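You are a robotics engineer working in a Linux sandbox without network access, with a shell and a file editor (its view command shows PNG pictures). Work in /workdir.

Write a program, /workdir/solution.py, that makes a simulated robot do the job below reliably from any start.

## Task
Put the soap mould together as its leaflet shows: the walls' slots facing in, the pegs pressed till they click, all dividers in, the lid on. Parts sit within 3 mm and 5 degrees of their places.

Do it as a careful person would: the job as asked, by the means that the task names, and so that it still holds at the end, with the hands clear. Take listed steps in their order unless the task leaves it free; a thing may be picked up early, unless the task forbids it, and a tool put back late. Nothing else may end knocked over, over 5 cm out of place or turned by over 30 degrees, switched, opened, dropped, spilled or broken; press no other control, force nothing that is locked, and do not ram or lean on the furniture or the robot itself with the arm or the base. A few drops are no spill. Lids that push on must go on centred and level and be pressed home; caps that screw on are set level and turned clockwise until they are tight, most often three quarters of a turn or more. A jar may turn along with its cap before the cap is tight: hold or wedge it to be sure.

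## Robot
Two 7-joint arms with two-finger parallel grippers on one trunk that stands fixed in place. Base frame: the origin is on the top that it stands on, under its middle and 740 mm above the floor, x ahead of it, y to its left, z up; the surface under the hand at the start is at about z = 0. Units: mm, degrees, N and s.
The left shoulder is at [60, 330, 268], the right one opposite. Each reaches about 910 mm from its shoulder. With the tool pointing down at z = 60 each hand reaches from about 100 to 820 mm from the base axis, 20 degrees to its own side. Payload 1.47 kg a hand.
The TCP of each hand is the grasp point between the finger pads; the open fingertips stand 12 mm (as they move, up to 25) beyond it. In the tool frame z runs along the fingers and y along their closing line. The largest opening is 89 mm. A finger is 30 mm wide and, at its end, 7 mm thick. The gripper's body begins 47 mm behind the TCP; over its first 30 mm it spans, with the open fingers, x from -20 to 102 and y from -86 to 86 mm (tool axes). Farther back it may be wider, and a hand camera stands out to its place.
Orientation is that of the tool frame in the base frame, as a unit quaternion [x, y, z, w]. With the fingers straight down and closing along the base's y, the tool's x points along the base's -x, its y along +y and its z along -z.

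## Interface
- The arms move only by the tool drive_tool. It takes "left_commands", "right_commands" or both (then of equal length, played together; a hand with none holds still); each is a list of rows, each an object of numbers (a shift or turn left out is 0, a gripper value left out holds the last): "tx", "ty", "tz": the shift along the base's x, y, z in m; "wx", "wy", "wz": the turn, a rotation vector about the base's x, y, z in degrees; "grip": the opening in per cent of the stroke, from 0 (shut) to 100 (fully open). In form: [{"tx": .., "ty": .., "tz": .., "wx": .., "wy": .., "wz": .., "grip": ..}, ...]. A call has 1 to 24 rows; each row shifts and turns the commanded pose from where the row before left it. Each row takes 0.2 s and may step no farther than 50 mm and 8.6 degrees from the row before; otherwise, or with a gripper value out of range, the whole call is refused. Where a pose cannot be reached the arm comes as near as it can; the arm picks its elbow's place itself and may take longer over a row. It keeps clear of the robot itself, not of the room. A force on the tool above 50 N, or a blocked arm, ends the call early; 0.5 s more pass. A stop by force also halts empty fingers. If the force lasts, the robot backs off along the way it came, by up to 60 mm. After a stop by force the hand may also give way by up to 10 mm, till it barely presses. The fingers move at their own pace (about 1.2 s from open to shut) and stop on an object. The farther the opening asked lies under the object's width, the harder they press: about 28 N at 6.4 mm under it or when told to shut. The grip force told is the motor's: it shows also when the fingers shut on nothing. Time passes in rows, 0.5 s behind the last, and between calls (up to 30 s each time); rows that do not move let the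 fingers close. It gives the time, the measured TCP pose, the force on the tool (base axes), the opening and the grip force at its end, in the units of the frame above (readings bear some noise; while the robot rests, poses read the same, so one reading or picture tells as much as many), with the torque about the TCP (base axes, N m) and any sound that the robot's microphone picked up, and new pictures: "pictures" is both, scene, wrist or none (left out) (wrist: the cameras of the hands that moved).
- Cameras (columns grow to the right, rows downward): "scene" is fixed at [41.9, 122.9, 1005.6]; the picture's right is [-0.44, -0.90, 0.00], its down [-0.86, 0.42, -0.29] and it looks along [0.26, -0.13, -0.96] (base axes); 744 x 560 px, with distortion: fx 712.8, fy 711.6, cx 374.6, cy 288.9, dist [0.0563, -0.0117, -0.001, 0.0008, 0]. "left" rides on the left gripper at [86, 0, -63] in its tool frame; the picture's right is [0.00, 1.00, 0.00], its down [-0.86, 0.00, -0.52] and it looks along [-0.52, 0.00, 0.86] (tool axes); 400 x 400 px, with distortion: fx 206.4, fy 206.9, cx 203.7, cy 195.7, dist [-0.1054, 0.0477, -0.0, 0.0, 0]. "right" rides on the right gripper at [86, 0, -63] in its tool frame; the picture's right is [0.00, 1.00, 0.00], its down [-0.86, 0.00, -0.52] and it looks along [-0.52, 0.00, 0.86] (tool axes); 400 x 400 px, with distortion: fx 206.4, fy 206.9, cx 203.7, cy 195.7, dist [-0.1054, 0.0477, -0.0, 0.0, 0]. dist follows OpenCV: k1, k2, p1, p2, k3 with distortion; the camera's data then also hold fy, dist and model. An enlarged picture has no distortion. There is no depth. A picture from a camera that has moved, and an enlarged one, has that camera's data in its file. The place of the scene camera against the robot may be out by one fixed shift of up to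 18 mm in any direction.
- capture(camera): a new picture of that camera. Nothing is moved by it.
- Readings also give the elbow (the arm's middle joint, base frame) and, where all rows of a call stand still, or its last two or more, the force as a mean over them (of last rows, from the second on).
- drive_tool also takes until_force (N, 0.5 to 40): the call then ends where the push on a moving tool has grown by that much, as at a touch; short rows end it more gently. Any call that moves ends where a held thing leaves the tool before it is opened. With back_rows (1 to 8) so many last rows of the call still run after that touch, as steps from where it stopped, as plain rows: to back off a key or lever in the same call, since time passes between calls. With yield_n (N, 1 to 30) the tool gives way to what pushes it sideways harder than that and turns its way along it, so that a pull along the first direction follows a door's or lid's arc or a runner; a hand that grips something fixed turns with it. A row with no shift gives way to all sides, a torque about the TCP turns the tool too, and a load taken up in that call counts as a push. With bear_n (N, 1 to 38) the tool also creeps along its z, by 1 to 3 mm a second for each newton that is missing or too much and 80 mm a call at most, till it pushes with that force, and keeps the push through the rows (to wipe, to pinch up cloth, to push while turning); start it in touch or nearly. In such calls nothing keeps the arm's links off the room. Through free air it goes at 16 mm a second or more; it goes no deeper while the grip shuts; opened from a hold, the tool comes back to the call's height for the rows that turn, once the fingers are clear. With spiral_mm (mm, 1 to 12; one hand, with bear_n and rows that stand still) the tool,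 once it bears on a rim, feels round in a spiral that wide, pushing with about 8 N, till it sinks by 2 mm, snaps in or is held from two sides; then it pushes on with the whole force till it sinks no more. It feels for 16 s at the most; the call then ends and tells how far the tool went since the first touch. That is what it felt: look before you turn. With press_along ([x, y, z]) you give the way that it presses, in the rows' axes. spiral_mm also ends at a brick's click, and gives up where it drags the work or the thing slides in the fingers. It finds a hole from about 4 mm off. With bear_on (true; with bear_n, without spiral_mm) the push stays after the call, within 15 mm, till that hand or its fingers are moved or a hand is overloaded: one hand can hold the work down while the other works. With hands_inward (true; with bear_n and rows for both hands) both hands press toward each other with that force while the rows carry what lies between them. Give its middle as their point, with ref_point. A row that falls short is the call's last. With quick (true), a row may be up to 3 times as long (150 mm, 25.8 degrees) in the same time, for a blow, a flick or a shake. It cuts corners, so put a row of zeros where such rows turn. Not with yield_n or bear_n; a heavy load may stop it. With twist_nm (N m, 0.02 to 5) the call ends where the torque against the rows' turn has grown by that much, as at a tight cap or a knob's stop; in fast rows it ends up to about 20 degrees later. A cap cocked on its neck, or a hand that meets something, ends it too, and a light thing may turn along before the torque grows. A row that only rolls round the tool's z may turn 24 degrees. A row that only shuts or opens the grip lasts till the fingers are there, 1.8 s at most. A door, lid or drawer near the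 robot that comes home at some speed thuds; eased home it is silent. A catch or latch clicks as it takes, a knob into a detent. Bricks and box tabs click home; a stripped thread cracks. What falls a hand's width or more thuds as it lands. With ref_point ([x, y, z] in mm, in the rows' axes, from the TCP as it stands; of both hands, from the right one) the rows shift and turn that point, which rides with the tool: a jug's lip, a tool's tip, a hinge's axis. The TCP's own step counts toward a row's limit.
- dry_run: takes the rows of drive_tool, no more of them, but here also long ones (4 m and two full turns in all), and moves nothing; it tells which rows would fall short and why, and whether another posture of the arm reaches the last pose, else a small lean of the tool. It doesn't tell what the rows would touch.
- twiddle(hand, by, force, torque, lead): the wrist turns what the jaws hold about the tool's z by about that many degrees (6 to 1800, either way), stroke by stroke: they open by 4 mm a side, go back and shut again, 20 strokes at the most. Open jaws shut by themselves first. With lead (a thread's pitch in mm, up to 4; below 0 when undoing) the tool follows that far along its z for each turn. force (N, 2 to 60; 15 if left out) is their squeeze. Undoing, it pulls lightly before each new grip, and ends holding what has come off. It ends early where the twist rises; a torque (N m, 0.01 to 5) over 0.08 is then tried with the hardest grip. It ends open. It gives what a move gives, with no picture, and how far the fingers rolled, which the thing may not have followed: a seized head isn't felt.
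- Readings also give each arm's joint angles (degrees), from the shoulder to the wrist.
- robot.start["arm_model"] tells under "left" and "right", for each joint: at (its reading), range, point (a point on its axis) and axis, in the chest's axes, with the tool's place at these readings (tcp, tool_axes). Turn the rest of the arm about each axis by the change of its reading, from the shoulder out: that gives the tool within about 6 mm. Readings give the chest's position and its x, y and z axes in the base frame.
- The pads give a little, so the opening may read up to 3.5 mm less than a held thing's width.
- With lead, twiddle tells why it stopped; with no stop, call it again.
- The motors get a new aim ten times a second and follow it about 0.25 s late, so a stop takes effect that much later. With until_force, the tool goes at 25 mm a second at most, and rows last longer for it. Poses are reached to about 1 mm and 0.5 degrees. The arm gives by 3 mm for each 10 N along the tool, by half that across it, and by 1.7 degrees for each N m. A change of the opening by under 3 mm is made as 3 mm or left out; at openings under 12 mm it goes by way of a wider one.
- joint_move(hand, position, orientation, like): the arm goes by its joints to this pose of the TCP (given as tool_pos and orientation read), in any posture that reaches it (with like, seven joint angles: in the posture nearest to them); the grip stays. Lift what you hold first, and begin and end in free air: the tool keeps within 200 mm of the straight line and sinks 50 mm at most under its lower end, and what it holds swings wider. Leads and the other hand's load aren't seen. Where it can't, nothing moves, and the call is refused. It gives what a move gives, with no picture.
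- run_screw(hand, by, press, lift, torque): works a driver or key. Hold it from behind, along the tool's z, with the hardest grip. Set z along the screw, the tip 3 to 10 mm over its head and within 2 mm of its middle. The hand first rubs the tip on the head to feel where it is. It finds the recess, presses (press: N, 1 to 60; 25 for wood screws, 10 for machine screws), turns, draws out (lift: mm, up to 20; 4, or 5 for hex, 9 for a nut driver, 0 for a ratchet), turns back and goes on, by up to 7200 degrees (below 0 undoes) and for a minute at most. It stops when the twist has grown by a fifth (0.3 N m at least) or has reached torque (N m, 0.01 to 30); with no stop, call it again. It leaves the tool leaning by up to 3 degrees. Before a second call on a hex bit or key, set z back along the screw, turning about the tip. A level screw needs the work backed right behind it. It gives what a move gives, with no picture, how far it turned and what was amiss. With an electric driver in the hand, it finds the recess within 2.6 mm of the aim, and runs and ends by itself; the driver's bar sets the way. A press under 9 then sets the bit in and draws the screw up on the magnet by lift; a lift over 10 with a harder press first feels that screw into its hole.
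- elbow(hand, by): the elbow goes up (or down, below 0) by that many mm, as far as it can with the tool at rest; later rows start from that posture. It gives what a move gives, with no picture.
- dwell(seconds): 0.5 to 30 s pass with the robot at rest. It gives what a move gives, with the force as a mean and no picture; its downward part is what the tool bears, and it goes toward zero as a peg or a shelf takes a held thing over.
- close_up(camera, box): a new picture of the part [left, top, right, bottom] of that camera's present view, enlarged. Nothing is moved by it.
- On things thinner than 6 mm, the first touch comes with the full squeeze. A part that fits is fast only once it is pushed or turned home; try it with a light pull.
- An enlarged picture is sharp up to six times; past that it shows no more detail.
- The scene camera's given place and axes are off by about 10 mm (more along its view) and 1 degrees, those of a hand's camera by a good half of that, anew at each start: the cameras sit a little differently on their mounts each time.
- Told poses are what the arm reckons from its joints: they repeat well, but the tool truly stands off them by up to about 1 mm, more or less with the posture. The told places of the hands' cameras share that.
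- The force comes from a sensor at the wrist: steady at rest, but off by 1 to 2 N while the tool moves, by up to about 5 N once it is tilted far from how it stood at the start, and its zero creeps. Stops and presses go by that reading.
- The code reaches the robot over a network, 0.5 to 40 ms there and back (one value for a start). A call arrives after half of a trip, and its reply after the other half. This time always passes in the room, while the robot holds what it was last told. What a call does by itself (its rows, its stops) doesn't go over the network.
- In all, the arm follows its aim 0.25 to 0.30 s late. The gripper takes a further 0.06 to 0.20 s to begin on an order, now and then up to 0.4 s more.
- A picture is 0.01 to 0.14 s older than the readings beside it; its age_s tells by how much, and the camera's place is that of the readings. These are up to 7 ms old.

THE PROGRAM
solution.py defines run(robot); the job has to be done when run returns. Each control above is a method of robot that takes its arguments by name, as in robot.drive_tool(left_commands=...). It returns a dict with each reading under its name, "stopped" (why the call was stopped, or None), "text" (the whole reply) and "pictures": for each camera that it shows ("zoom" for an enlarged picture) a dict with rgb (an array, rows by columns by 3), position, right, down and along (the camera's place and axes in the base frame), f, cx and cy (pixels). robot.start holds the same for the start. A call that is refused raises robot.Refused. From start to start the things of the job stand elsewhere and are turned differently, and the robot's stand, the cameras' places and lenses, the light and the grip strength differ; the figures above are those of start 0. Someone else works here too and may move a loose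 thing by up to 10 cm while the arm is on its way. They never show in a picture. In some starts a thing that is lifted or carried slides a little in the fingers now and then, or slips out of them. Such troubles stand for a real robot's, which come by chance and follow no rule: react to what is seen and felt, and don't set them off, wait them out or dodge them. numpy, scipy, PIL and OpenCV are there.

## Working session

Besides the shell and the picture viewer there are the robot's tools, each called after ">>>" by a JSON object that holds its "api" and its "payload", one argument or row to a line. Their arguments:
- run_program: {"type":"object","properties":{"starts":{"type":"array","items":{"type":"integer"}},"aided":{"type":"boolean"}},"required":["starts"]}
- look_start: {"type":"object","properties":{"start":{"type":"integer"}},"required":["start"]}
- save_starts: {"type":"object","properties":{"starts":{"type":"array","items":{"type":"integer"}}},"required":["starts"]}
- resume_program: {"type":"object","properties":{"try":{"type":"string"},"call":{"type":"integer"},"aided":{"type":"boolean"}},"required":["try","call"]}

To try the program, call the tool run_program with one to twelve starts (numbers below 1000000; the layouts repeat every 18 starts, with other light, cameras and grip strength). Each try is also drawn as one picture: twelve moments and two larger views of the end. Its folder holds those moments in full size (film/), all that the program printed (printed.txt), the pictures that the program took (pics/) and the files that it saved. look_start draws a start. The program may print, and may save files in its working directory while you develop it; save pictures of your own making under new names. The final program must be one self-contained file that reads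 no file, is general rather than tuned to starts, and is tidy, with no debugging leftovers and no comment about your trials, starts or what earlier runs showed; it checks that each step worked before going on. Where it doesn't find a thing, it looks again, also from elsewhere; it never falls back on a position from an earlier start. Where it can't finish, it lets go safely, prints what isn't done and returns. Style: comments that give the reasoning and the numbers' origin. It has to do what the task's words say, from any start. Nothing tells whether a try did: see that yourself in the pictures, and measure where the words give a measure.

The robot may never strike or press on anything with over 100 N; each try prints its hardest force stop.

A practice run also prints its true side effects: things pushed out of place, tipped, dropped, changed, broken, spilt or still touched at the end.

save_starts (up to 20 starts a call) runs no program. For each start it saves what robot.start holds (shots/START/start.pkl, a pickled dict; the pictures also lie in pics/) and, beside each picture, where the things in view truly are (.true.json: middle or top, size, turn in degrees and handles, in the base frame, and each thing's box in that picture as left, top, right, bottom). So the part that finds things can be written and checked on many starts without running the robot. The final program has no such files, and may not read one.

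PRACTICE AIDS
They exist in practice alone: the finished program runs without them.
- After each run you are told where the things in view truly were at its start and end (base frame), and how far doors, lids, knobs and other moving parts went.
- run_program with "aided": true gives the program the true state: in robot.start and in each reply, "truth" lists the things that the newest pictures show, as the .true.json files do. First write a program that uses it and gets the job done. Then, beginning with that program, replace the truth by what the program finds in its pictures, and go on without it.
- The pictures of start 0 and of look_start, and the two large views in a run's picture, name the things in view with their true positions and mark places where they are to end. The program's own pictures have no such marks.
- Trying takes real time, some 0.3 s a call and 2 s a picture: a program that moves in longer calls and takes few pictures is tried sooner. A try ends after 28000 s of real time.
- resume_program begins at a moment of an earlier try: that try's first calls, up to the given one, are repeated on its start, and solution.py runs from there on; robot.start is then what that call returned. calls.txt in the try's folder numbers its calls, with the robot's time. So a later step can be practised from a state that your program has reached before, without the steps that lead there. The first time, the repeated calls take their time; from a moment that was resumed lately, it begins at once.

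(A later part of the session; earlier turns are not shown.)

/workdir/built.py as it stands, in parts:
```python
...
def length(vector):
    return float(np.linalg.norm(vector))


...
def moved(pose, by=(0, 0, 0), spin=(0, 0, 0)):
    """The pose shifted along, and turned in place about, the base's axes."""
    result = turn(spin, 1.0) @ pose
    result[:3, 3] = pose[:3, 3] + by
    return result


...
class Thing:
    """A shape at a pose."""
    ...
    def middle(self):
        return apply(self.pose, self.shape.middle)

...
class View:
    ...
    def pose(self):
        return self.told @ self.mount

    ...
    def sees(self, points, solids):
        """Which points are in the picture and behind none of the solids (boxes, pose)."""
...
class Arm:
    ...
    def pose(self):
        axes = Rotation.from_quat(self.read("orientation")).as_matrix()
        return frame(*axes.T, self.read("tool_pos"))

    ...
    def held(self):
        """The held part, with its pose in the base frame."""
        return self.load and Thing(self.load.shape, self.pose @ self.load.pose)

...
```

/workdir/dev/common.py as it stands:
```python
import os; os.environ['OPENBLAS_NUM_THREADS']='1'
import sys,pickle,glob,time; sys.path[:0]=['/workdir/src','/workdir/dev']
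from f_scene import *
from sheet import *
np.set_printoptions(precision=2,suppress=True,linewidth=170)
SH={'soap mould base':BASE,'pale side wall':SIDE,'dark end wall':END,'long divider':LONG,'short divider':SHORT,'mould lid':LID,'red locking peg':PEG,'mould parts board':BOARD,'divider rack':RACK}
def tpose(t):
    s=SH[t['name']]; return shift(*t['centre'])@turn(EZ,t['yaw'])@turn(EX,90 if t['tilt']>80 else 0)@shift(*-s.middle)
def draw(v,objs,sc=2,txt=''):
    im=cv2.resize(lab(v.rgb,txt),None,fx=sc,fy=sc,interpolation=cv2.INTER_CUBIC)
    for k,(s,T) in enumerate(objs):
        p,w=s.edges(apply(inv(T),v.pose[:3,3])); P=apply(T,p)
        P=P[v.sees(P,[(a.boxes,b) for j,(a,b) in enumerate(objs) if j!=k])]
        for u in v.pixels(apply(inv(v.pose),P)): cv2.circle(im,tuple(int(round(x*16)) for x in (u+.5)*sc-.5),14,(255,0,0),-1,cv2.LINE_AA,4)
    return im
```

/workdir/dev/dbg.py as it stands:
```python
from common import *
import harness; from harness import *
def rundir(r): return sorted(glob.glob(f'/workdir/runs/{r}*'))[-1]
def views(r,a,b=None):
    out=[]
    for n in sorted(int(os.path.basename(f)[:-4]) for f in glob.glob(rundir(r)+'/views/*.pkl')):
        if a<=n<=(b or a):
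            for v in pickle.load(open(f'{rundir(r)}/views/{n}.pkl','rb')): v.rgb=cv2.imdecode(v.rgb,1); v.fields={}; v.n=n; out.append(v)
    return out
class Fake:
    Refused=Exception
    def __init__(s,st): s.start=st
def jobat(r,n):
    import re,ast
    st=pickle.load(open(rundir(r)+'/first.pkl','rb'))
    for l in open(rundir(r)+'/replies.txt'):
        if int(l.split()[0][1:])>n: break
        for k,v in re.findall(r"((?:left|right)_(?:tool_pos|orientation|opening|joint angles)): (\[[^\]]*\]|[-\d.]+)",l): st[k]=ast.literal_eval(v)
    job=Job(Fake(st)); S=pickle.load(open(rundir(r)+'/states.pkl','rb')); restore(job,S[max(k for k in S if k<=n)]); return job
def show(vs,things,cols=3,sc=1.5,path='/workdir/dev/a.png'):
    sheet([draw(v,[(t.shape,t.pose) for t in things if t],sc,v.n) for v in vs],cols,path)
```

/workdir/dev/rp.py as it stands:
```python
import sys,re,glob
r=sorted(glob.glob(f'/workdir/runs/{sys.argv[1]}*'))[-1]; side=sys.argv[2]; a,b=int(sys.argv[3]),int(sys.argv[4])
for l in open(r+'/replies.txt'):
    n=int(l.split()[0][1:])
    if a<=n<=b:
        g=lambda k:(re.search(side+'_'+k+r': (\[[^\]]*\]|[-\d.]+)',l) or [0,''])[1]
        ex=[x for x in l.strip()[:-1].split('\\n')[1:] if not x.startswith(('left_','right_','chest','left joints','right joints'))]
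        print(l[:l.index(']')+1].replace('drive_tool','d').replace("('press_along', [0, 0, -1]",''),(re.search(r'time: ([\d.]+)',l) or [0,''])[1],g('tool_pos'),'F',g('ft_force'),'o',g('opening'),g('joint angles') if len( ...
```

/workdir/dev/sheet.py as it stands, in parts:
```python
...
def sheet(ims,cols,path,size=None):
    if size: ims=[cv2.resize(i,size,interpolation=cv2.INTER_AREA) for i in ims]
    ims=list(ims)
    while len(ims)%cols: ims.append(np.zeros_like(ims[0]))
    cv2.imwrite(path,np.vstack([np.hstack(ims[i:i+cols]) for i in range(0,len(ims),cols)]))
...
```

>>> {"api": "run_program", "payload": {
  "starts": [8,10,1,2,6,7,9,12,13,15],
  "aided": true
}}

```text
start 8: the program ran to its end; ended at 770 s after 859 calls; force stops 0; side effects: none; picture: runs/018_start8/film.png
truly, at the start (base frame, mm): soap mould base middle [289.0, 153.0, 12.0], turned 155.0 degrees; pale side wall middle [263.0, 437.0, 32.0], turned -93.0 degrees; pale side wall middle [316.0, 505.0, 32.0], turned -93.0 degrees; long divider middle [360.0, 432.0, 25.0], turned -93.0 degrees; short divider middle [402.0, 430.0, 25.0], turned -93.0 degrees; short divider middle [444.0, 428.0, 25.0], turned -93.0 degrees; short divider middle [486.0, 426.0, 25.0], turned -93.0 degrees; dark end wall middle [258.0, -100.0, 32.0], turned -90.0 degrees; dark end wall middle [330.0, -100.0, 32.0], turned -90.0 degrees; mould lid middle [457.0, -130.0, 26.0], turned -90.0 degrees; red locking peg middle [164.0, -247.0, 8.0], turned -46.0 degrees; red locking peg middle [261.0, -272.0, 8.0], turned -103.0 degrees; red locking peg middle [332.0, -218.0, 38.0], turned -90.0 degrees; red locking peg middle [376.0, -254.0, 8.0], turned 10.0 degrees; divider rack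 middle [372.0, 432.0, 10.0], turned -93.0 degrees; mould parts board middle [375.0, -130.0, 18.0], turned -90.0 degrees
truly, at the end (base frame, mm): soap mould base middle [289.0, 154.0, 12.0], turned 156.0 degrees; pale side wall middle [265.0, 101.0, 39.0], turned -25.0 degrees; pale side wall middle [312.0, 208.0, 39.0], turned 156.0 degrees; long divider middle [289.0, 154.0, 40.0], turned 155.0 degrees; short divider middle [289.0, 154.0, 40.0], turned 66.0 degrees; short divider middle [249.0, 173.0, 40.0], turned 66.0 degrees; short divider middle [329.0, 136.0, 40.0], turned 66.0 degrees; dark end wall middle [387.0, 110.0, 39.0], turned 66.0 degrees; dark end wall middle [191.0, 199.0, 39.0], turned -114.0 degrees; mould lid middle [288.0, 154.0, 73.0], turned 156.0 degrees; red locking peg middle [173.0, 178.0, 29.0], turned 51.0 degrees; red locking peg middle [404.0, 130.0, 29.0], turned -70.0 degrees; red locking peg middle [383.0, 83.0, 29.0], turned -135.0 degrees; red locking peg middle [195.0, 226.0, 29.0], turned -133.0 degrees; divider rack middle [373.0, 432.0, 10.0], turned -93.0 degrees
end wall: it is not where it was
real 1843 cpu 137 MB 343

start 10: the program ran to its end; ended at 811 s after 877 calls; force stops 0; side effects: none; picture: runs/018_start10/film.png
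truly, at the start (base frame, mm): soap mould base middle [289.0, 149.0, 12.0], turned 151.0 degrees; pale side wall middle [239.0, 476.0, 32.0], turned -97.0 degrees; pale side wall middle [289.0, 470.0, 32.0], turned -97.0 degrees; long divider middle [337.0, 464.0, 25.0], turned -97.0 degrees; short divider middle [378.0, 458.0, 25.0], turned -97.0 degrees; short divider middle [420.0, 453.0, 25.0], turned -97.0 degrees; short divider middle [462.0, 448.0, 25.0], turned -97.0 degrees; dark end wall middle [259.0, -100.0, 32.0], turned -90.0 degrees; dark end wall middle [331.0, -100.0, 32.0], turned -90.0 degrees; mould lid middle [487.0, -224.0, 26.0], turned 121.0 degrees; red locking peg middle [199.0, -203.0, 8.0], turned -8.0 degrees; red locking peg middle [220.0, -301.0, 8.0], turned -114.0 degrees; red locking peg middle [309.0, -258.0, 8.0], turned -92.0 degrees; red locking peg middle [358.0, -253.0, 11.0], turned -52.0 degrees; soap mould leaflet middle [630.0, 150.0, 133.0], turned -90.0 degrees; divider rack middle [348.0, 462.0, 10.0], turned -97.0 degrees
truly, at the end (base frame, mm): soap mould base middle [289.0, 149.0, 12.0], turned 151.0 degrees; pale side wall middle [260.0, 98.0, 39.0], turned -29.0 degrees; pale side wall middle [317.0, 200.0, 39.0], turned 151.0 degrees; long divider middle [288.0, 149.0, 40.0], turned 151.0 degrees; short divider middle [288.0, 148.0, 40.0], turned 61.0 degrees; short divider middle [250.0, 170.0, 40.0], turned 61.0 degrees; short divider middle [326.0, 127.0, 40.0], turned 61.0 degrees; dark end wall middle [195.0, 201.0, 39.0], turned -119.0 degrees; dark end wall middle [382.0, 96.0, 39.0], turned 61.0 degrees; mould lid middle [288.0, 148.0, 73.0], turned -29.0 degrees; red locking peg middle [376.0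, 70.0, 29.0], turned 124.0 degrees; red locking peg middle [402.0, 115.0, 29.0], turned -166.0 degrees; red locking peg middle [176.0, 182.0, 29.0], turned -114.0 degrees; red locking peg middle [201.0, 228.0, 29.0], turned 29.0 degrees; divider rack middle [349.0, 462.0, 10.0], turned -97.0 degrees
peg: the left arm stopped on its way: stopped (left hand): the held thing left the tool; the commanded pose is now the measured one
real 1957 cpu 124 MB 348

start 1: the program ran to its end; ended at 884 s after 923 calls; force stops 0; side effects: none; picture: runs/018_start1/film.png
truly, at the start (base frame, mm): soap mould base middle [350.0, 124.0, 12.0], turned 176.0 degrees; pale side wall middle [264.0, 399.0, 32.0], turned -91.0 degrees; pale side wall middle [314.0, 398.0, 32.0], turned -91.0 degrees; long divider middle [362.0, 397.0, 25.0], turned -91.0 degrees; short divider middle [403.0, 396.0, 25.0], turned -91.0 degrees; short divider middle [445.0, 395.0, 25.0], turned -91.0 degrees; short divider middle [487.0, 394.0, 25.0], turned -91.0 degrees; dark end wall middle [258.0, -150.0, 32.0], turned -90.0 degrees; dark end wall middle [330.0, -150.0, 32.0], turned -90.0 degrees; mould lid middle [457.0, -180.0, 26.0], turned -90.0 degrees; red locking peg middle [168.0, -286.0, 8.0], turned -94.0 degrees; red locking peg middle [291.0, -268.0, 38.0], turned -90.0 degrees; red locking peg middle [336.0, -321.0, 8.0], turned -111.0 degrees; red locking peg middle [425.0, -341.0, 8.0], turned -131.0 degrees; mould parts board middle [375.0, -180.0, 18.0], turned -90.0 degrees; soap mould leaflet middle [637.0, 106.0, 133.0], turned -90.0 degrees
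truly, at the end (base frame, mm): soap mould base middle [348.0, 129.0, 12.0], turned 175.0 degrees; pale side wall middle [343.0, 71.0, 39.0], turned -5.0 degrees; pale side wall middle [353.0, 187.0, 39.0], turned 175.0 degrees; long divider middle [348.0, 129.0, 40.0], turned 175.0 degrees; short divider middle [218.0, 3.0, 16.0], turned 115.0 degrees; short divider middle [158.0, -34.0, 16.0], turned -75.0 degrees; short divider middle [487.0, 394.0, 25.0], turned -91.0 degrees; dark end wall middle [455.0, 120.0, 39.0], turned 85.0 degrees; dark end wall middle [241.0, 138.0, 39.0], turned -95.0 degrees; mould lid middle [457.0, -180.0, 26.0], turned -90.0 degrees; red locking peg middle [231.0, 113.0, 29.0], turned 159.0 degrees; red locking peg middle [235.0, 165.0, 29.0], turned 74.0 degrees; divider rack middle [374.0, 397.0, 10.0], turned -91.0 degrees
truly, parts that move: pink tart box lid turns from 90 (shut) to 0 (open) degrees: 0 at the start, 0 to 0 on the way, 0 at the end; pink tart box inner wall turns from 90 (shut) to 0 (open) degrees: -0 at the start, -0 to -0 on the way, -0 at the end
peg: it is not where it was
short divider: the mould is not where it was
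short divider: there was no seat under it
short divider: there was no seat under it
Not done, still to go in: 3 x short divider, 1 x lid
real 2197 cpu 116 MB 332

start 2: the program ran to its end; ended at 627 s after 767 calls; force stops 0; side effects: none; picture: runs/018_start2/film.png
truly, at the start (base frame, mm): soap mould base middle [277.0, 56.0, 12.0], turned 157.0 degrees; pale side wall middle [217.0, 338.0, 32.0], turned -86.0 degrees; pale side wall middle [282.0, 399.0, 32.0], turned 96.0 degrees; long divider middle [315.0, 344.0, 25.0], turned -86.0 degrees; short divider middle [357.0, 347.0, 25.0], turned -86.0 degrees; short divider middle [399.0, 350.0, 25.0], turned -86.0 degrees; short divider middle [441.0, 353.0, 25.0], turned -86.0 degrees; dark end wall middle [208.0, -200.0, 32.0], turned -90.0 degrees; dark end wall middle [280.0, -200.0, 32.0], turned -90.0 degrees; mould lid middle [407.0, -230.0, 26.0], turned -90.0 degrees; red locking peg middle [200.0, -318.0, 38.0], turned -90.0 degrees; red locking peg middle [274.0, -373.0, 8.0], turned -126.0 degrees; red locking peg middle [282.0, -318.0, 38.0], turned -90.0 degrees; red locking peg middle [323.0, -318.0, 38.0], turned -90.0 degrees; soap mould leaflet middle [583.0, 57.0, 133.0], turned -90.0 degrees; mould parts board middle [325.0, -230.0, 18.0], turned -90.0 degrees
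truly, at the end (base frame, mm): soap mould base middle [277.0, 56.0, 12.0], turned 157.0 degrees; pale side wall middle [301.0, 109.0, 39.0], turned 157.0 degrees; pale side wall middle [254.0, 3.0, 39.0], turned -23.0 degrees; long divider middle [277.0, 56.0, 40.0], turned -23.0 degrees; short divider middle [237.0, 73.0, 40.0], turned -113.0 degrees; short divider middle [277.0, 56.0, 40.0], turned -113.0 degrees; short divider middle [318.0, 38.0, 40.0], turned -113.0 degrees; dark end wall middle [376.0, 14.0, 39.0], turned 67.0 degrees; dark end wall middle [178.0, 98.0, 39.0], turned -113.0 degrees; mould lid middle [278.0, 56.0, 73.0], turned 157.0 degrees; red locking peg middle [181.0, 125.0, 29.0], turned -138.0 degrees; red locking peg middle [161.0, 77.0, 29.0], turned 100.0 degrees; divider rack middle [327.0, 345.0, 10.0], turned -86.0 degrees
real 1579 cpu 75 MB 320

start 6: the program ran to its end; ended at 1219 s after 1215 calls; force stops 0; side effects: none; picture: runs/018_start6/film.png
truly, at the start (base frame, mm): soap mould base middle [310.0, -24.0, 12.0], turned 19.0 degrees; pale side wall middle [240.0, 334.0, 32.0], turned -102.0 degrees; pale side wall middle [289.0, 324.0, 32.0], turned -102.0 degrees; long divider middle [336.0, 314.0, 25.0], turned -102.0 degrees; short divider middle [377.0, 306.0, 25.0], turned -102.0 degrees; short divider middle [418.0, 297.0, 25.0], turned -102.0 degrees; short divider middle [459.0, 289.0, 25.0], turned -102.0 degrees; dark end wall middle [258.0, -250.0, 32.0], turned -90.0 degrees; dark end wall middle [342.0, -246.0, 32.0], turned 83.0 degrees; mould lid middle [518.0, -334.0, 26.0], turned -101.0 degrees; red locking peg middle [201.0, -244.0, 8.0], turned 148.0 degrees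; red locking peg middle [291.0, -368.0, 38.0], turned -90.0 degrees; red locking peg middle [332.0, -368.0, 38.0], turned -90.0 degrees; red locking peg middle [391.0, -439.0, 8.0], turned 67.0 degrees; divider rack middle [347.0, 312.0, 10.0], turned -102.0 degrees; soap mould leaflet middle [638.0, 47.0, 133.0], turned -90.0 degrees
truly, at the end (base frame, mm): soap mould base middle [310.0, -25.0, 12.0], turned 19.0 degrees; pale side wall middle [329.0, -80.0, 39.0], turned 19.0 degrees; pale side wall middle [291.0, 30.0, 39.0], turned -161.0 degrees; long divider middle [310.0, -25.0, 40.0], turned 20.0 degrees; short divider middle [269.0, -40.0, 40.0], turned -71.0 degrees; short divider middle [352.0, -10.0, 40.0], turned -71.0 degrees; short divider middle [311.0, -25.0, 40.0], turned -71.0 degrees; dark end wall middle [209.0, -60.0, 39.0], turned -71.0 degrees; dark end wall middle [411.0, 11.0, 39.0], turned 109.0 degrees; mould lid middle [310.0, -24.0, 73.0], turned 19.0 degrees; red locking peg middle [210.0, -87.0, 29.0], turned 100.0 degrees; red locking peg middle [193.0, -38.0, 29.0], turned 118.0 degrees; divider rack middle [347.0, 312.0, 10.0], turned -102.0 degrees; mould parts board middle [375.0, -280.0, 18.0], turned -90.0 degrees
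side wall: the left hand did not get through: stopped in row 4 (left hand): the held thing left the tool; the commanded pose is now the measured one
side wall: the left arm stopped on its way: stopped (left hand): the held thing left the tool; the commanded pose is now the measured one
side wall: it is not to be seen
side wall: the fingers met something on their way
end wall: it is not where it was
lid: the right hand did not get through: stopped in row 3 (right hand): the held thing left the tool; the commanded pose is now the measured one
real 2581 cpu 375 MB 354

start 7: the program ran to its end; ended at 664 s after 757 calls; force stops 0; side effects: none; picture: runs/018_start7/film.png
truly, at the start (base frame, mm): soap mould base middle [360.0, 34.0, 12.0], turned 21.0 degrees; pale side wall middle [232.0, 357.0, 32.0], turned -103.0 degrees; pale side wall middle [281.0, 346.0, 32.0], turned -103.0 degrees; long divider middle [327.0, 335.0, 25.0], turned -103.0 degrees; short divider middle [368.0, 326.0, 25.0], turned -103.0 degrees; short divider middle [409.0, 317.0, 25.0], turned -103.0 degrees; short divider middle [450.0, 307.0, 25.0], turned -103.0 degrees; dark end wall middle [259.0, -200.0, 32.0], turned -90.0 degrees; dark end wall middle [331.0, -200.0, 32.0], turned -90.0 degrees; mould lid middle [457.0, -230.0, 26.0], turned -90.0 degrees; red locking peg middle [195.0, -348.0, 8.0], turned -37.0 degrees; red locking peg middle [291.0, -318.0, 38.0], turned -90.0 degrees; red locking peg middle [385.0, -376.0, 8.0], turned -115.0 degrees; red locking peg middle [278.0, -367.0, 8.0], turned -85.0 degrees; mould parts board middle [375.0, -230.0, 18.0], turned -90.0 degrees; soap mould leaflet middle [630.0, 50.0, 133.0], turned -90.0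 degrees
truly, at the end (base frame, mm): soap mould base middle [360.0, 35.0, 12.0], turned 22.0 degrees; pale side wall middle [381.0, -19.0, 39.0], turned 22.0 degrees; pale side wall middle [338.0, 89.0, 39.0], turned -158.0 degrees; long divider middle [359.0, 35.0, 40.0], turned 22.0 degrees; short divider middle [319.0, 19.0, 40.0], turned -68.0 degrees; short divider middle [360.0, 36.0, 40.0], turned -68.0 degrees; short divider middle [401.0, 51.0, 40.0], turned -68.0 degrees; dark end wall middle [460.0, 75.0, 39.0], turned 111.0 degrees; dark end wall middle [260.0, -4.0, 39.0], turned -68.0 degrees; mould lid middle [359.0, 35.0, 73.0], turned -159.0 degrees; red locking peg middle [262.0, -31.0, 29.0], turned -69.0 degrees; red locking peg middle [243.0, 17.0, 29.0], turned 137.0 degrees; red locking peg middle [457.0, 101.0, 29.0], turned 158.0 degrees; red locking peg middle [476.0, 53.0, 30.0], turned 166.0 degrees; divider rack middle [340.0, 332.0, 10.0], turned -103.0 degrees
real 1599 cpu 73 MB 317

start 9: the program ran to its end; ended at 287 s after 179 calls; force stops 0; side effects: none; picture: runs/018_start9/film.png
truly, at the start (base frame, mm): soap mould base middle [332.0, 11.0, 12.0], turned 161.0 degrees; pale side wall middle [238.0, 283.0, 32.0], turned -71.0 degrees; pale side wall middle [286.0, 300.0, 32.0], turned -71.0 degrees; long divider middle [331.0, 316.0, 25.0], turned -71.0 degrees; short divider middle [370.0, 330.0, 25.0], turned -71.0 degrees; short divider middle [410.0, 344.0, 25.0], turned -71.0 degrees; short divider middle [450.0, 358.0, 25.0], turned -71.0 degrees; dark end wall middle [251.0, -253.0, 32.0], turned -91.0 degrees; dark end wall middle [323.0, -254.0, 32.0], turned -91.0 degrees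; mould lid middle [499.0, -352.0, 26.0], turned 123.0 degrees; red locking peg middle [165.0, -379.0, 8.0], turned 45.0 degrees; red locking peg middle [272.0, -417.0, 8.0], turned -56.0 degrees; red locking peg middle [314.0, -454.0, 8.0], turned -95.0 degrees; red locking peg middle [462.0, -197.0, 17.0], turned -78.0 degrees; mould parts board middle [367.0, -285.0, 18.0], turned -91.0 degrees; soap mould leaflet middle [630.0, 0.0, 133.0], turned -90.0 degrees
truly, at the end (base frame, mm): soap mould base middle [332.0, 11.0, 12.0], turned 161.0 degrees; pale side wall middle [238.0, 283.0, 32.0], turned -71.0 degrees; pale side wall middle [286.0, 300.0, 32.0], turned -71.0 degrees; long divider middle [331.0, 316.0, 25.0], turned -71.0 degrees; short divider middle [370.0, 330.0, 25.0], turned -71.0 degrees; short divider middle [410.0, 344.0, 25.0], turned -71.0 degrees; short divider middle [450.0, 358.0, 25.0], turned -71.0 degrees; dark end wall middle [251.0, -253.0, 32.0], turned -91.0 degrees; dark end wall middle [323.0, -254.0, 32.0], turned -91.0 degrees; mould lid middle [499.0, -352.0, 26.0], turned 123.0 degrees; red locking peg middle [165.0, -379.0, 8.0], turned 45.0 degrees; red locking peg middle [272.0, -417.0, 8.0], turned -56.0 degrees; red locking peg middle [314.0, -454.0, 8.0], turned -95.0 degrees; red locking peg middle [462.0, -197.0, 17.0], turned -78.0 degrees; divider rack middle [342.0, 320.0, 10.0], turned -71.0 degrees; mould parts board middle [367.0, -285.0, 18.0], turned -91.0 degrees
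side wall: the pictures of the base do not agree
side wall: the pictures of the base do not agree
side wall: the pictures of the base do not agree
side wall: the pictures of the base do not agree
side wall: the pictures of the base do not agree
side wall: the pictures of the base do not agree
side wall: the pictures of the base do not agree
side wall: the pictures of the base do not agree
side wall: the pictures of the base do not agree
side wall: the pictures of the base do not agree
Not done, still to go in: 2 x side wall, 2 x end wall, 4 x peg, 1 x long divider, 3 x short divider, 1 x lid
real 402 cpu 28 MB 197

start 12: the program ran to its end; ended at 825 s after 899 calls; force stops 0; side effects: none; picture: runs/018_start12/film.png
truly, at the start (base frame, mm): soap mould base middle [290.0, 28.0, 12.0], turned -178.0 degrees; pale side wall middle [237.0, 252.0, 32.0], turned -80.0 degrees; pale side wall middle [287.0, 260.0, 32.0], turned -80.0 degrees; long divider middle [334.0, 268.0, 25.0], turned -80.0 degrees; short divider middle [375.0, 275.0, 25.0], turned -80.0 degrees; short divider middle [417.0, 282.0, 25.0], turned -80.0 degrees; short divider middle [458.0, 289.0, 25.0], turned -80.0 degrees; dark end wall middle [258.0, -250.0, 32.0], turned -90.0 degrees; dark end wall middle [330.0, -250.0, 32.0], turned -90.0 degrees; mould lid middle [457.0, -280.0, 26.0], turned -90.0 degrees; red locking peg middle [224.0, -332.0, 12.0], turned 151.0 degrees; red locking peg middle [323.0, -401.0, 11.0], turned -111.0 degrees; red locking peg middle [429.0, -406.0, 11.0], turned -54.0 degrees; red locking peg middle [293.0, -459.0, 8.0], turned -65.0 degrees; divider rack middle [346.0, 270.0, 10.0], turned -80.0 degrees; mould parts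 board middle [375.0, -280.0, 18.0], turned -90.0 degrees
truly, at the end (base frame, mm): soap mould base middle [290.0, 28.0, 12.0], turned -178.0 degrees; pale side wall middle [287.0, 86.0, 39.0], turned -178.0 degrees; pale side wall middle [292.0, -30.0, 39.0], turned 2.0 degrees; long divider middle [290.0, 28.0, 40.0], turned 2.0 degrees; short divider middle [290.0, 28.0, 40.0], turned -88.0 degrees; short divider middle [246.0, 26.0, 40.0], turned -88.0 degrees; short divider middle [334.0, 29.0, 40.0], turned 93.0 degrees; dark end wall middle [397.0, 32.0, 39.0], turned 92.0 degrees; dark end wall middle [182.0, 24.0, 39.0], turned -88.0 degrees; mould lid middle [289.0, 29.0, 73.0], turned 3.0 degrees; red locking peg middle [176.0, -2.0, 29.0], turned 102.0 degrees; red locking peg middle [174.0, 49.0, 30.0], turned 103.0 degrees; red locking peg middle [406.0, 7.0, 29.0], turned -61.0 degrees; red locking peg middle [404.0, 59.0, 29.0], turned -9.0 degrees; mould parts board middle [375.0, -280.0, 18.0], turned -90.0 degrees
side wall: the pictures of the base do not agree
end wall: the right arm stopped on its way: stopped (right hand): the held thing left the tool; the commanded pose is now the measured one
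real 1887 cpu 108 MB 341

start 13: the program ran to its end; ended at 969 s after 1062 calls; force stops 0; side effects: none; picture: runs/018_start13/film.png
truly, at the start (base frame, mm): soap mould base middle [309.0, 36.0, 12.0], turned -165.0 degrees; pale side wall middle [254.0, 285.0, 32.0], turned -86.0 degrees; pale side wall middle [304.0, 288.0, 32.0], turned -86.0 degrees; long divider middle [352.0, 291.0, 25.0], turned -86.0 degrees; short divider middle [394.0, 294.0, 25.0], turned -86.0 degrees; short divider middle [436.0, 297.0, 25.0], turned -86.0 degrees; short divider middle [478.0, 299.0, 25.0], turned -86.0 degrees; dark end wall middle [258.0, -250.0, 32.0], turned -90.0 degrees; dark end wall middle [330.0, -250.0, 32.0], turned -90.0 degrees; mould lid middle [457.0, -280.0, 26.0], turned -90.0 degrees; red locking peg middle [205.0, -382.0, 8.0], turned 97.0 degrees; red locking peg middle [291.0, -368.0, 38.0], turned -90.0 degrees; red locking peg middle [308.0, -459.0, 8.0], turned -129.0 degrees; red locking peg middle [430.0, -420.0, 8.0], turned 47.0 degrees; soap mould leaflet middle [633.0, 117.0, 133.0], turned -91.0 degrees; divider rack middle [364.0, 292.0, 10.0], turned -86.0 degrees
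truly, at the end (base frame, mm): soap mould base middle [309.0, 45.0, 12.0], turned -161.0 degrees; pale side wall middle [289.0, 100.0, 39.0], turned -161.0 degrees; pale side wall middle [327.0, -10.0, 39.0], turned 19.0 degrees; long divider middle [308.0, 45.0, 40.0], turned 19.0 degrees; short divider middle [350.0, 59.0, 40.0], turned -71.0 degrees; short divider middle [309.0, 45.0, 40.0], turned -71.0 degrees; short divider middle [267.0, 31.0, 40.0], turned -71.0 degrees; dark end wall middle [410.0, 79.0, 39.0], turned 109.0 degrees; dark end wall middle [207.0, 10.0, 39.0], turned -71.0 degrees; mould lid middle [309.0, 44.0, 73.0], turned -161.0 degrees; red locking peg middle [208.0, -16.0, 29.0], turned -173.0 degrees; red locking peg middle [409.0, 107.0, 29.0], turned -42.0 degrees; red locking peg middle [426.0, 57.0, 29.0], turned -169.0 degrees; red locking peg middle [191.0, 33.0, 29.0], turned -80.0 degrees; mould parts board middle [375.0, -280.0, 18.0], turned -90.0 degrees; divider rack middle [363.0, 292.0, 10.0], turned -86.0 degrees
side wall: the fingers met something on their way
short divider: there was no seat under it
short divider: it does not go in
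real 2720 cpu 158 MB 341

start 15: the program ran to its end; ended at 644 s after 759 calls; force stops 0; side effects: none; picture: runs/018_start15/film.png
truly, at the start (base frame, mm): soap mould base middle [369.0, -36.0, 12.0], turned 11.0 degrees; pale side wall middle [231.0, 256.0, 32.0], turned -73.0 degrees; pale side wall middle [279.0, 270.0, 32.0], turned -73.0 degrees; long divider middle [325.0, 285.0, 25.0], turned -73.0 degrees; short divider middle [365.0, 297.0, 25.0], turned -73.0 degrees; short divider middle [405.0, 310.0, 25.0], turned -73.0 degrees; short divider middle [445.0, 322.0, 25.0], turned -73.0 degrees; dark end wall middle [258.0, -250.0, 32.0], turned -90.0 degrees; dark end wall middle [330.0, -250.0, 32.0], turned -90.0 degrees; mould lid middle [457.0, -280.0, 26.0], turned -90.0 degrees; red locking peg middle [195.0, -399.0, 8.0], turned -170.0 degrees; red locking peg middle [414.0, -401.0, 12.0], turned -55.0 degrees; red locking peg middle [332.0, -368.0, 38.0], turned -90.0 degrees; red locking peg middle [373.0, -368.0, 38.0], turned -90.0 degrees; divider rack middle [336.0, 288.0, 10.0], turned -73.0 degrees; mould parts board middle [375.0, -280.0, 18.0], turned -90.0 degrees
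truly, at the end (base frame, mm): soap mould base middle [369.0, -37.0, 12.0], turned 11.0 degrees; pale side wall middle [358.0, 21.0, 39.0], turned -169.0 degrees; pale side wall middle [380.0, -94.0, 39.0], turned 11.0 degrees; long divider middle [369.0, -36.0, 40.0], turned 11.0 degrees; short divider middle [369.0, -37.0, 40.0], turned -79.0 degrees; short divider middle [326.0, -45.0, 40.0], turned -79.0 degrees; short divider middle [412.0, -28.0, 40.0], turned -79.0 degrees; dark end wall middle [475.0, -16.0, 39.0], turned 101.0 degrees; dark end wall middle [264.0, -57.0, 39.0], turned -79.0 degrees; mould lid middle [369.0, -37.0, 73.0], turned 11.0 degrees; red locking peg middle [477.0, 10.0, 29.0], turned 15.0 degrees; red locking peg middle [261.0, -84.0, 29.0], turned -167.0 degrees; red locking peg middle [252.0, -33.0, 29.0], turned 109.0 degrees; red locking peg middle [487.0, -41.0, 29.0], turned -36.0 degrees; mould parts board middle [375.0, -280.0, 18.0], turned -90.0 degrees
real 1586 cpu 72 MB 319
```

```bash
cd /workdir; sort -k2 -n /tmp/mon.txt | tail -1; dev/lg 018_start9 40 | head -9;  dev/lg 018_start12 400 | head -7; sed -n '/s long divider$/,$p' runs/018_start1/log.txt | grep -v "plan\|hover" | cut -c1-130 | head -70
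```

```text
10:09:08 2408 6 6.63
#8 7s find mould 0.8 [334.86  19.24  11.04] 161.56
#16 23s calib left [ 1.94 -4.97 -3.28] [-0.22  0.5   0.47] [332.47  11.53] 161.24 0.12
#25 43s calib right [-0.24  9.13  1.07] [ 0.82 -0.85  0.45] [334.79  10.98] 160.35 3.9
#25 43s TROUBLE the pictures of the base do not agree
#33 48s find mould 0.8 [332.    11.47  12.64] 161.26
#42 69s calib right [-0.09  5.99  1.12] [-0.08 -0.32  0.74] [338.33   8.22] 160.09 1.99
#42 69s TROUBLE the pictures of the base do not agree
#50 74s find mould 0.8 [331.81  11.46  12.61] 161.29
#59 94s calib right [0.37 9.13 1.24] [ 0.83 -0.92  0.47] [335.12  10.93] 160.26 3.87
#8 7s find mould 0.83 [293.55  34.37  24.2 ] 2.26
#16 23s calib left [6.5  5.94 9.73] [ 1.38 -0.5  -0.41] [289.79  28.11] 2.25 1.41
#16 23s TROUBLE the pictures of the base do not agree
#23 25s find mould 0.83 [293.39  34.74  23.95] -177.71
#31 41s calib left [-2.25  1.02 13.09] [0.77 1.1  0.17] [290.45  29.1 ] -177.58 0.18
#40 62s calib right [ 3.68  4.94 -2.47] [-0.21  0.1   0.15] [290.38  28.54] -177.72 0.13
#74 83s survey 24 76 leaflet0.62(629,2,133) rack0.54(345,271,10) board0.72(375,-280,17) lid0.73(458,-280,25) end0.68(330,-250,32) side0.70(286,260,31)
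#599 554s long divider
#607 562s   inspect 0.84 [362.5  396.73  24.74] [ 0.15  2.3  -3.17] 0.4
#607 562s   pick left lean 0 18.0 [ 0.    0.   38.55]
#615 569s   down [-0.04 -0.29  0.16] [-0.17 -0.26 -0.  ] False
#618 571s   grip 4.0 4 [-0.2  0.1 -0.4] 25.4
#622 574s   load 0.87 0.87 149 [-0.04  0.05 -0.65] [0.2  0.09 0.04]
#632 576s   load 0.6 0.6 193 [ 0.9  -0.85  0.45] [0.18 0.11 0.09]
#632 576s   mould 0.75 1543 [-0.31  0.25  0.03] [-0.24 -0.07  0.09]
#642 578s   load 0.58 0.58 197 [-0.1   0.17 -0.1 ] [0.14 0.1  0.07]
#642 578s   mould 0.73 1407 [0.03 0.16 0.34] [-0.26 -0.12 -0.  ]
#644 585s   lower -4.59 [-0.2 -0.2 -0.2] []
#644 585s     step [350.2 123.6  62.9] [-0.2 -0.2 -0.2] []
#645 586s     step [350.6 123.4  62.9] [-1.3  0.   5.3] []
#646 587s     step [350.7 123.2  62.9] [-1.6  1.9 11.9] []
#647 587s   home 0.61 False
#653 590s   mould 0.74 1074 [ 0.92 -0.54  0.57] [-0.22 -0.18 -0.1 ]
#653 590s   check 0.91 221 0.68 0.07
#653 590s short divider
#658 599s   inspect 0.88 [446.65 395.31  24.99] [ 0.46 -1.92 -3.44] 0.1
#658 599s   pick left lean 0 18.0 [21.    0.   38.55]
#665 606s   down [-0.18  0.39  0.12] [-0.11 -0.06  0.08] False
#668 608s   grip 4.0 4 [-0.1  0.2 -0.5] 25.7
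#672 610s   load 0.48 0.65 41 [-39.81   1.15   9.66] [-0.03 11.12 -0.01]
#676 620s   laid [160.15 -20.25  24.53] [ 0.29 -0.22 -1.36] [-0.01  0.1   0.08]
#678 622s short divider
#683 629s   inspect 0.88 [404.98 395.88  24.65] [ 1.54 -2.68 -3.16] 0.1
#683 629s   pick left lean 0 18.0 [21.    0.   38.55]
#690 639s   down [-0.41 -0.31 -0.57] [ 0.04  0.16 -0.04] False
#693 640s   grip 4.0 4 [-0.6  0.2 -0.3] 26.0
#697 643s   load 0.56 0.56 137 [ 0.47 -0.27 -0.06] [-0.02 -0.1   0.14]
#704 646s   load 0.46 0.63 156 [  3.38  -1.81 -17.15] [  0.3  -30.99   0.7 ]
#704 646s   mould 0.65 1794 [-0.3   0.59 -0.3 ] [ 0.09 -0.14  0.03]
#711 650s   load 0.5 0.6 187 [ 4.94 -0.5  17.71] [ 0.12 24.45  0.74]
#711 650s   mould 0.75 1295 [-0.18 -0.21  0.65] [-0.1  -0.06 -0.11]
#713 655s   lower 36.56 [ 0.  -0.2 -1. ] []
#713 655s     step [305.5 118.8 105.9] [ 0.  -0.2 -1. ] []
#714 656s     step [305.2 118.8 103.2] [ 0.5 -2.   0.8] []
#716 658s   lower 29.36 [ 0.4 -0.8 -1.1] []
#716 658s     step [305.4 118.3  98.7] [ 0.4 -0.8 -1.1] []
#717 659s     step [305.5 118.3  96.7] [ 0.3 -2.4  0.7] []
#718 660s     step [305.4 118.2  95.8] [-0.8 -0.4  6.9] []
#720 662s   lower 26.76 [ 0.3 -0.3 -0.2] []
#720 662s     step [305.6 117.9  96.1] [ 0.3 -0.3 -0.2] []
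#721 662s     step [305.6 118.1  95.9] [-1.3  0.8  5.4] []
#722 663s     step [305.6 118.2  95.7] [-1.5  0.7  9.2] []
#730 664s   load 0.67 0.65 189 [ 0.02 -0.47 -0.08] [0.02 0.03 0.01]
#730 664s   mould 0.2 1792 [-2.39  0.37  0.73] [ 0.14 -0.08  0.21]
#730 664s TROUBLE the mould is not where it was
#733 666s   load 0.7 0.78 138 [-11.53   0.12  10.6 ] [-0.12 10.48 -0.09]
#743 676s find mould 0.72 [348.65 128.55  12.28] 175.31
#751 685s   load 0.68 0.66 162 [-0.12 -0.27 -0.12] [-0.08 -0.63  0.  ]
#751 685s   mould 0.7 1760 [0.73 0.46 0.52] [-0.02  0.05  0.08]
#758 686s   load 0.69 0.68 113 [-0.25  0.09 -0.25] [-0.13 -0.38  0.02]
#758 686s   mould 0.69 1678 [-0.18  0.34  0.31] [0.05 0.14 0.02]
#760 690s   lower 25.13 [-0.2  0.5 -0.2] []
#760 690s     step [302.2 106.5 102. ] [-0.2  0.5 -0.2] []
#761 690s     step [302.3 106.5 101.8] [-0.2  0.6  4.9] []
#762 691s     step [302.4 106.4 101.6] [-1.5  1.4  9.1] []
#770 693s   load 0.7 0.7 97 [ 0.03 -0.15 -0.09] [ 0.03 -0.18 -0.05]
#770 693s   mould 0.69 1552 [ 0.34 -0.27  0.4 ] [ 0.04  0.09 -0.05]
#772 695s   lower 24.68 [-0.7  0.2  0. ] []
#772 695s     step [302.4 106.1 101.6] [-0.7  0.2  0. ] []
#773 696s     step [302.3 106.3 101.4] [-0.2  0.3  4.4] []
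#774 697s     step [302.4 106.2 101.2] [-1.6  1.5  9.2] []
#776 715s   search 29.28 [-1.2 -0.7  4.9] ['the left tool went since the first touch: [0.8, 1.4, -0.4]']
#777 716s   lower 24.38 [-0.6  0.   0.2] []
#777 716s     step [304.5 107.6 101.3] [-0.6  0.   0.2] []
#778 716s     step [304.  107.9 101.2] [-0.3  0.4  6.8] []
#779 717s     step [304.1 107.8 101.1] [-1.4  1.3  9.4] []
#781 723s   search -8.72 [-0.2  0.9  0.4] ['the left tool went since the first touch: [-1.1, 2.8, -37.6]', 'stopped in row 4 (left
```

```bash
cd /workdir/dev && cat > t22.py <<'EOF'
from dbg import *
ims=[]
for n in (622,632,672,697,704,711):
    job=jobat('018_start1',n-(n>640)*3); jb=jobat('018_start1',n); a=jb.arms[0]
    if n>640: a.load=job.arms[0].load or Thing(SHORT,inv(a.pose)@moved(job.scene.loose[int(np.argmin([length(t.middle[:2]-a.pose[:2,3]) for t in job.scene.loose]))].pose,(0,0,a.pose[2,3]-jobat('018_start1',n-4).arms[0].pose[2,3])))
    for v in views('018_start1',n):
        if v.sees(a.held.points,[]).sum()>25: ims.append(draw(v,[(a.held.shape,a.held.pose)],1.0,n))
sheet(ims[:12],4,'/workdir/dev/a.png')
EOF
python t22.py
```

```text
Traceback (most recent call last):
  File "/workdir/dev/t22.py", line 8, in <module>
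    sheet(ims[:12],4,'/workdir/dev/a.png')
    ~~~~~^^^^^^^^^^^^^^^^^^^^^^^^^^^^^^^^^
  File "/workdir/dev/sheet.py", line 6, in sheet
    cv2.imwrite(path,np.vstack([np.hstack(ims[i:i+cols]) for i in range(0,len(ims),cols)]))
                     ~~~~~~~~~^^^^^^^^^^^^^^^^^^^^^^^^^^^^^^^^^^^^^^^^^^^^^^^^^^^^^^^^^^^^
ValueError: need at least one array to concatenate
```

View /workdir/dev/a.png

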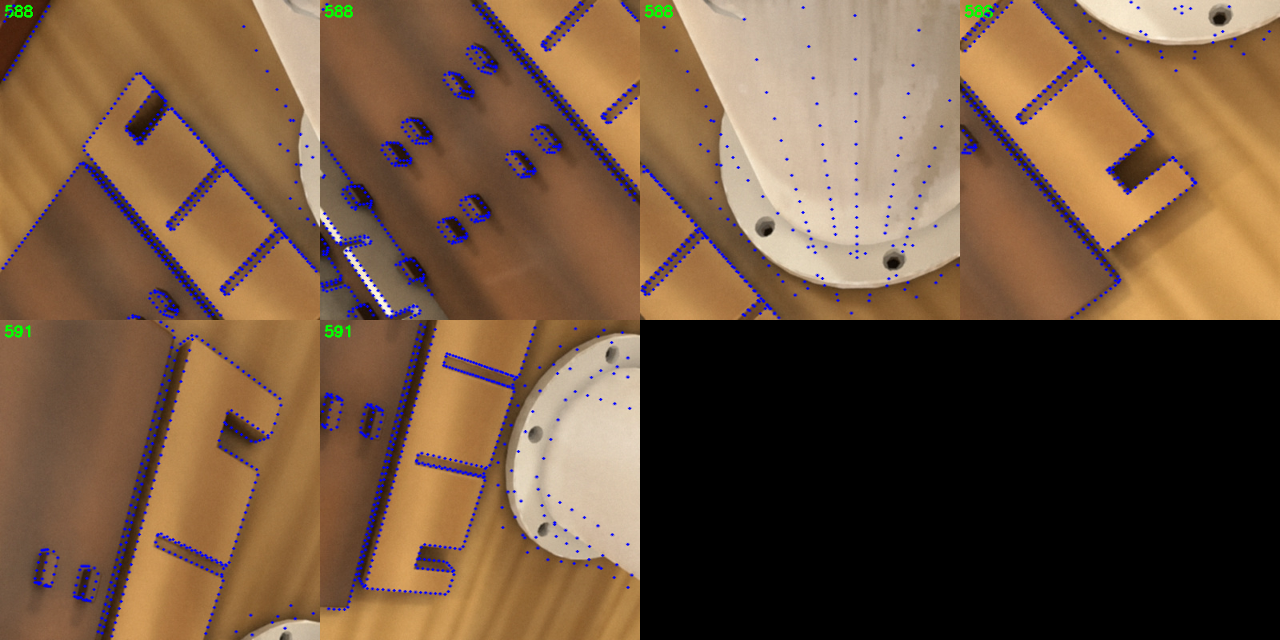

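```bash
cd /workdir/dev && sed -i "s|def rundir(r): return sorted(glob.glob(f'/workdir/runs/{r}\*'))\[-1\]|def rundir(r): return sorted(glob.glob(f'/workdir/runs/{r}*'))[0]|" dbg.py && sed -i "s|{sys.argv\[1\]}\*'))\[-1\]|{sys.argv[1]}*'))[0]|" rp.py && python t22.py
```

```text
(no output)
```

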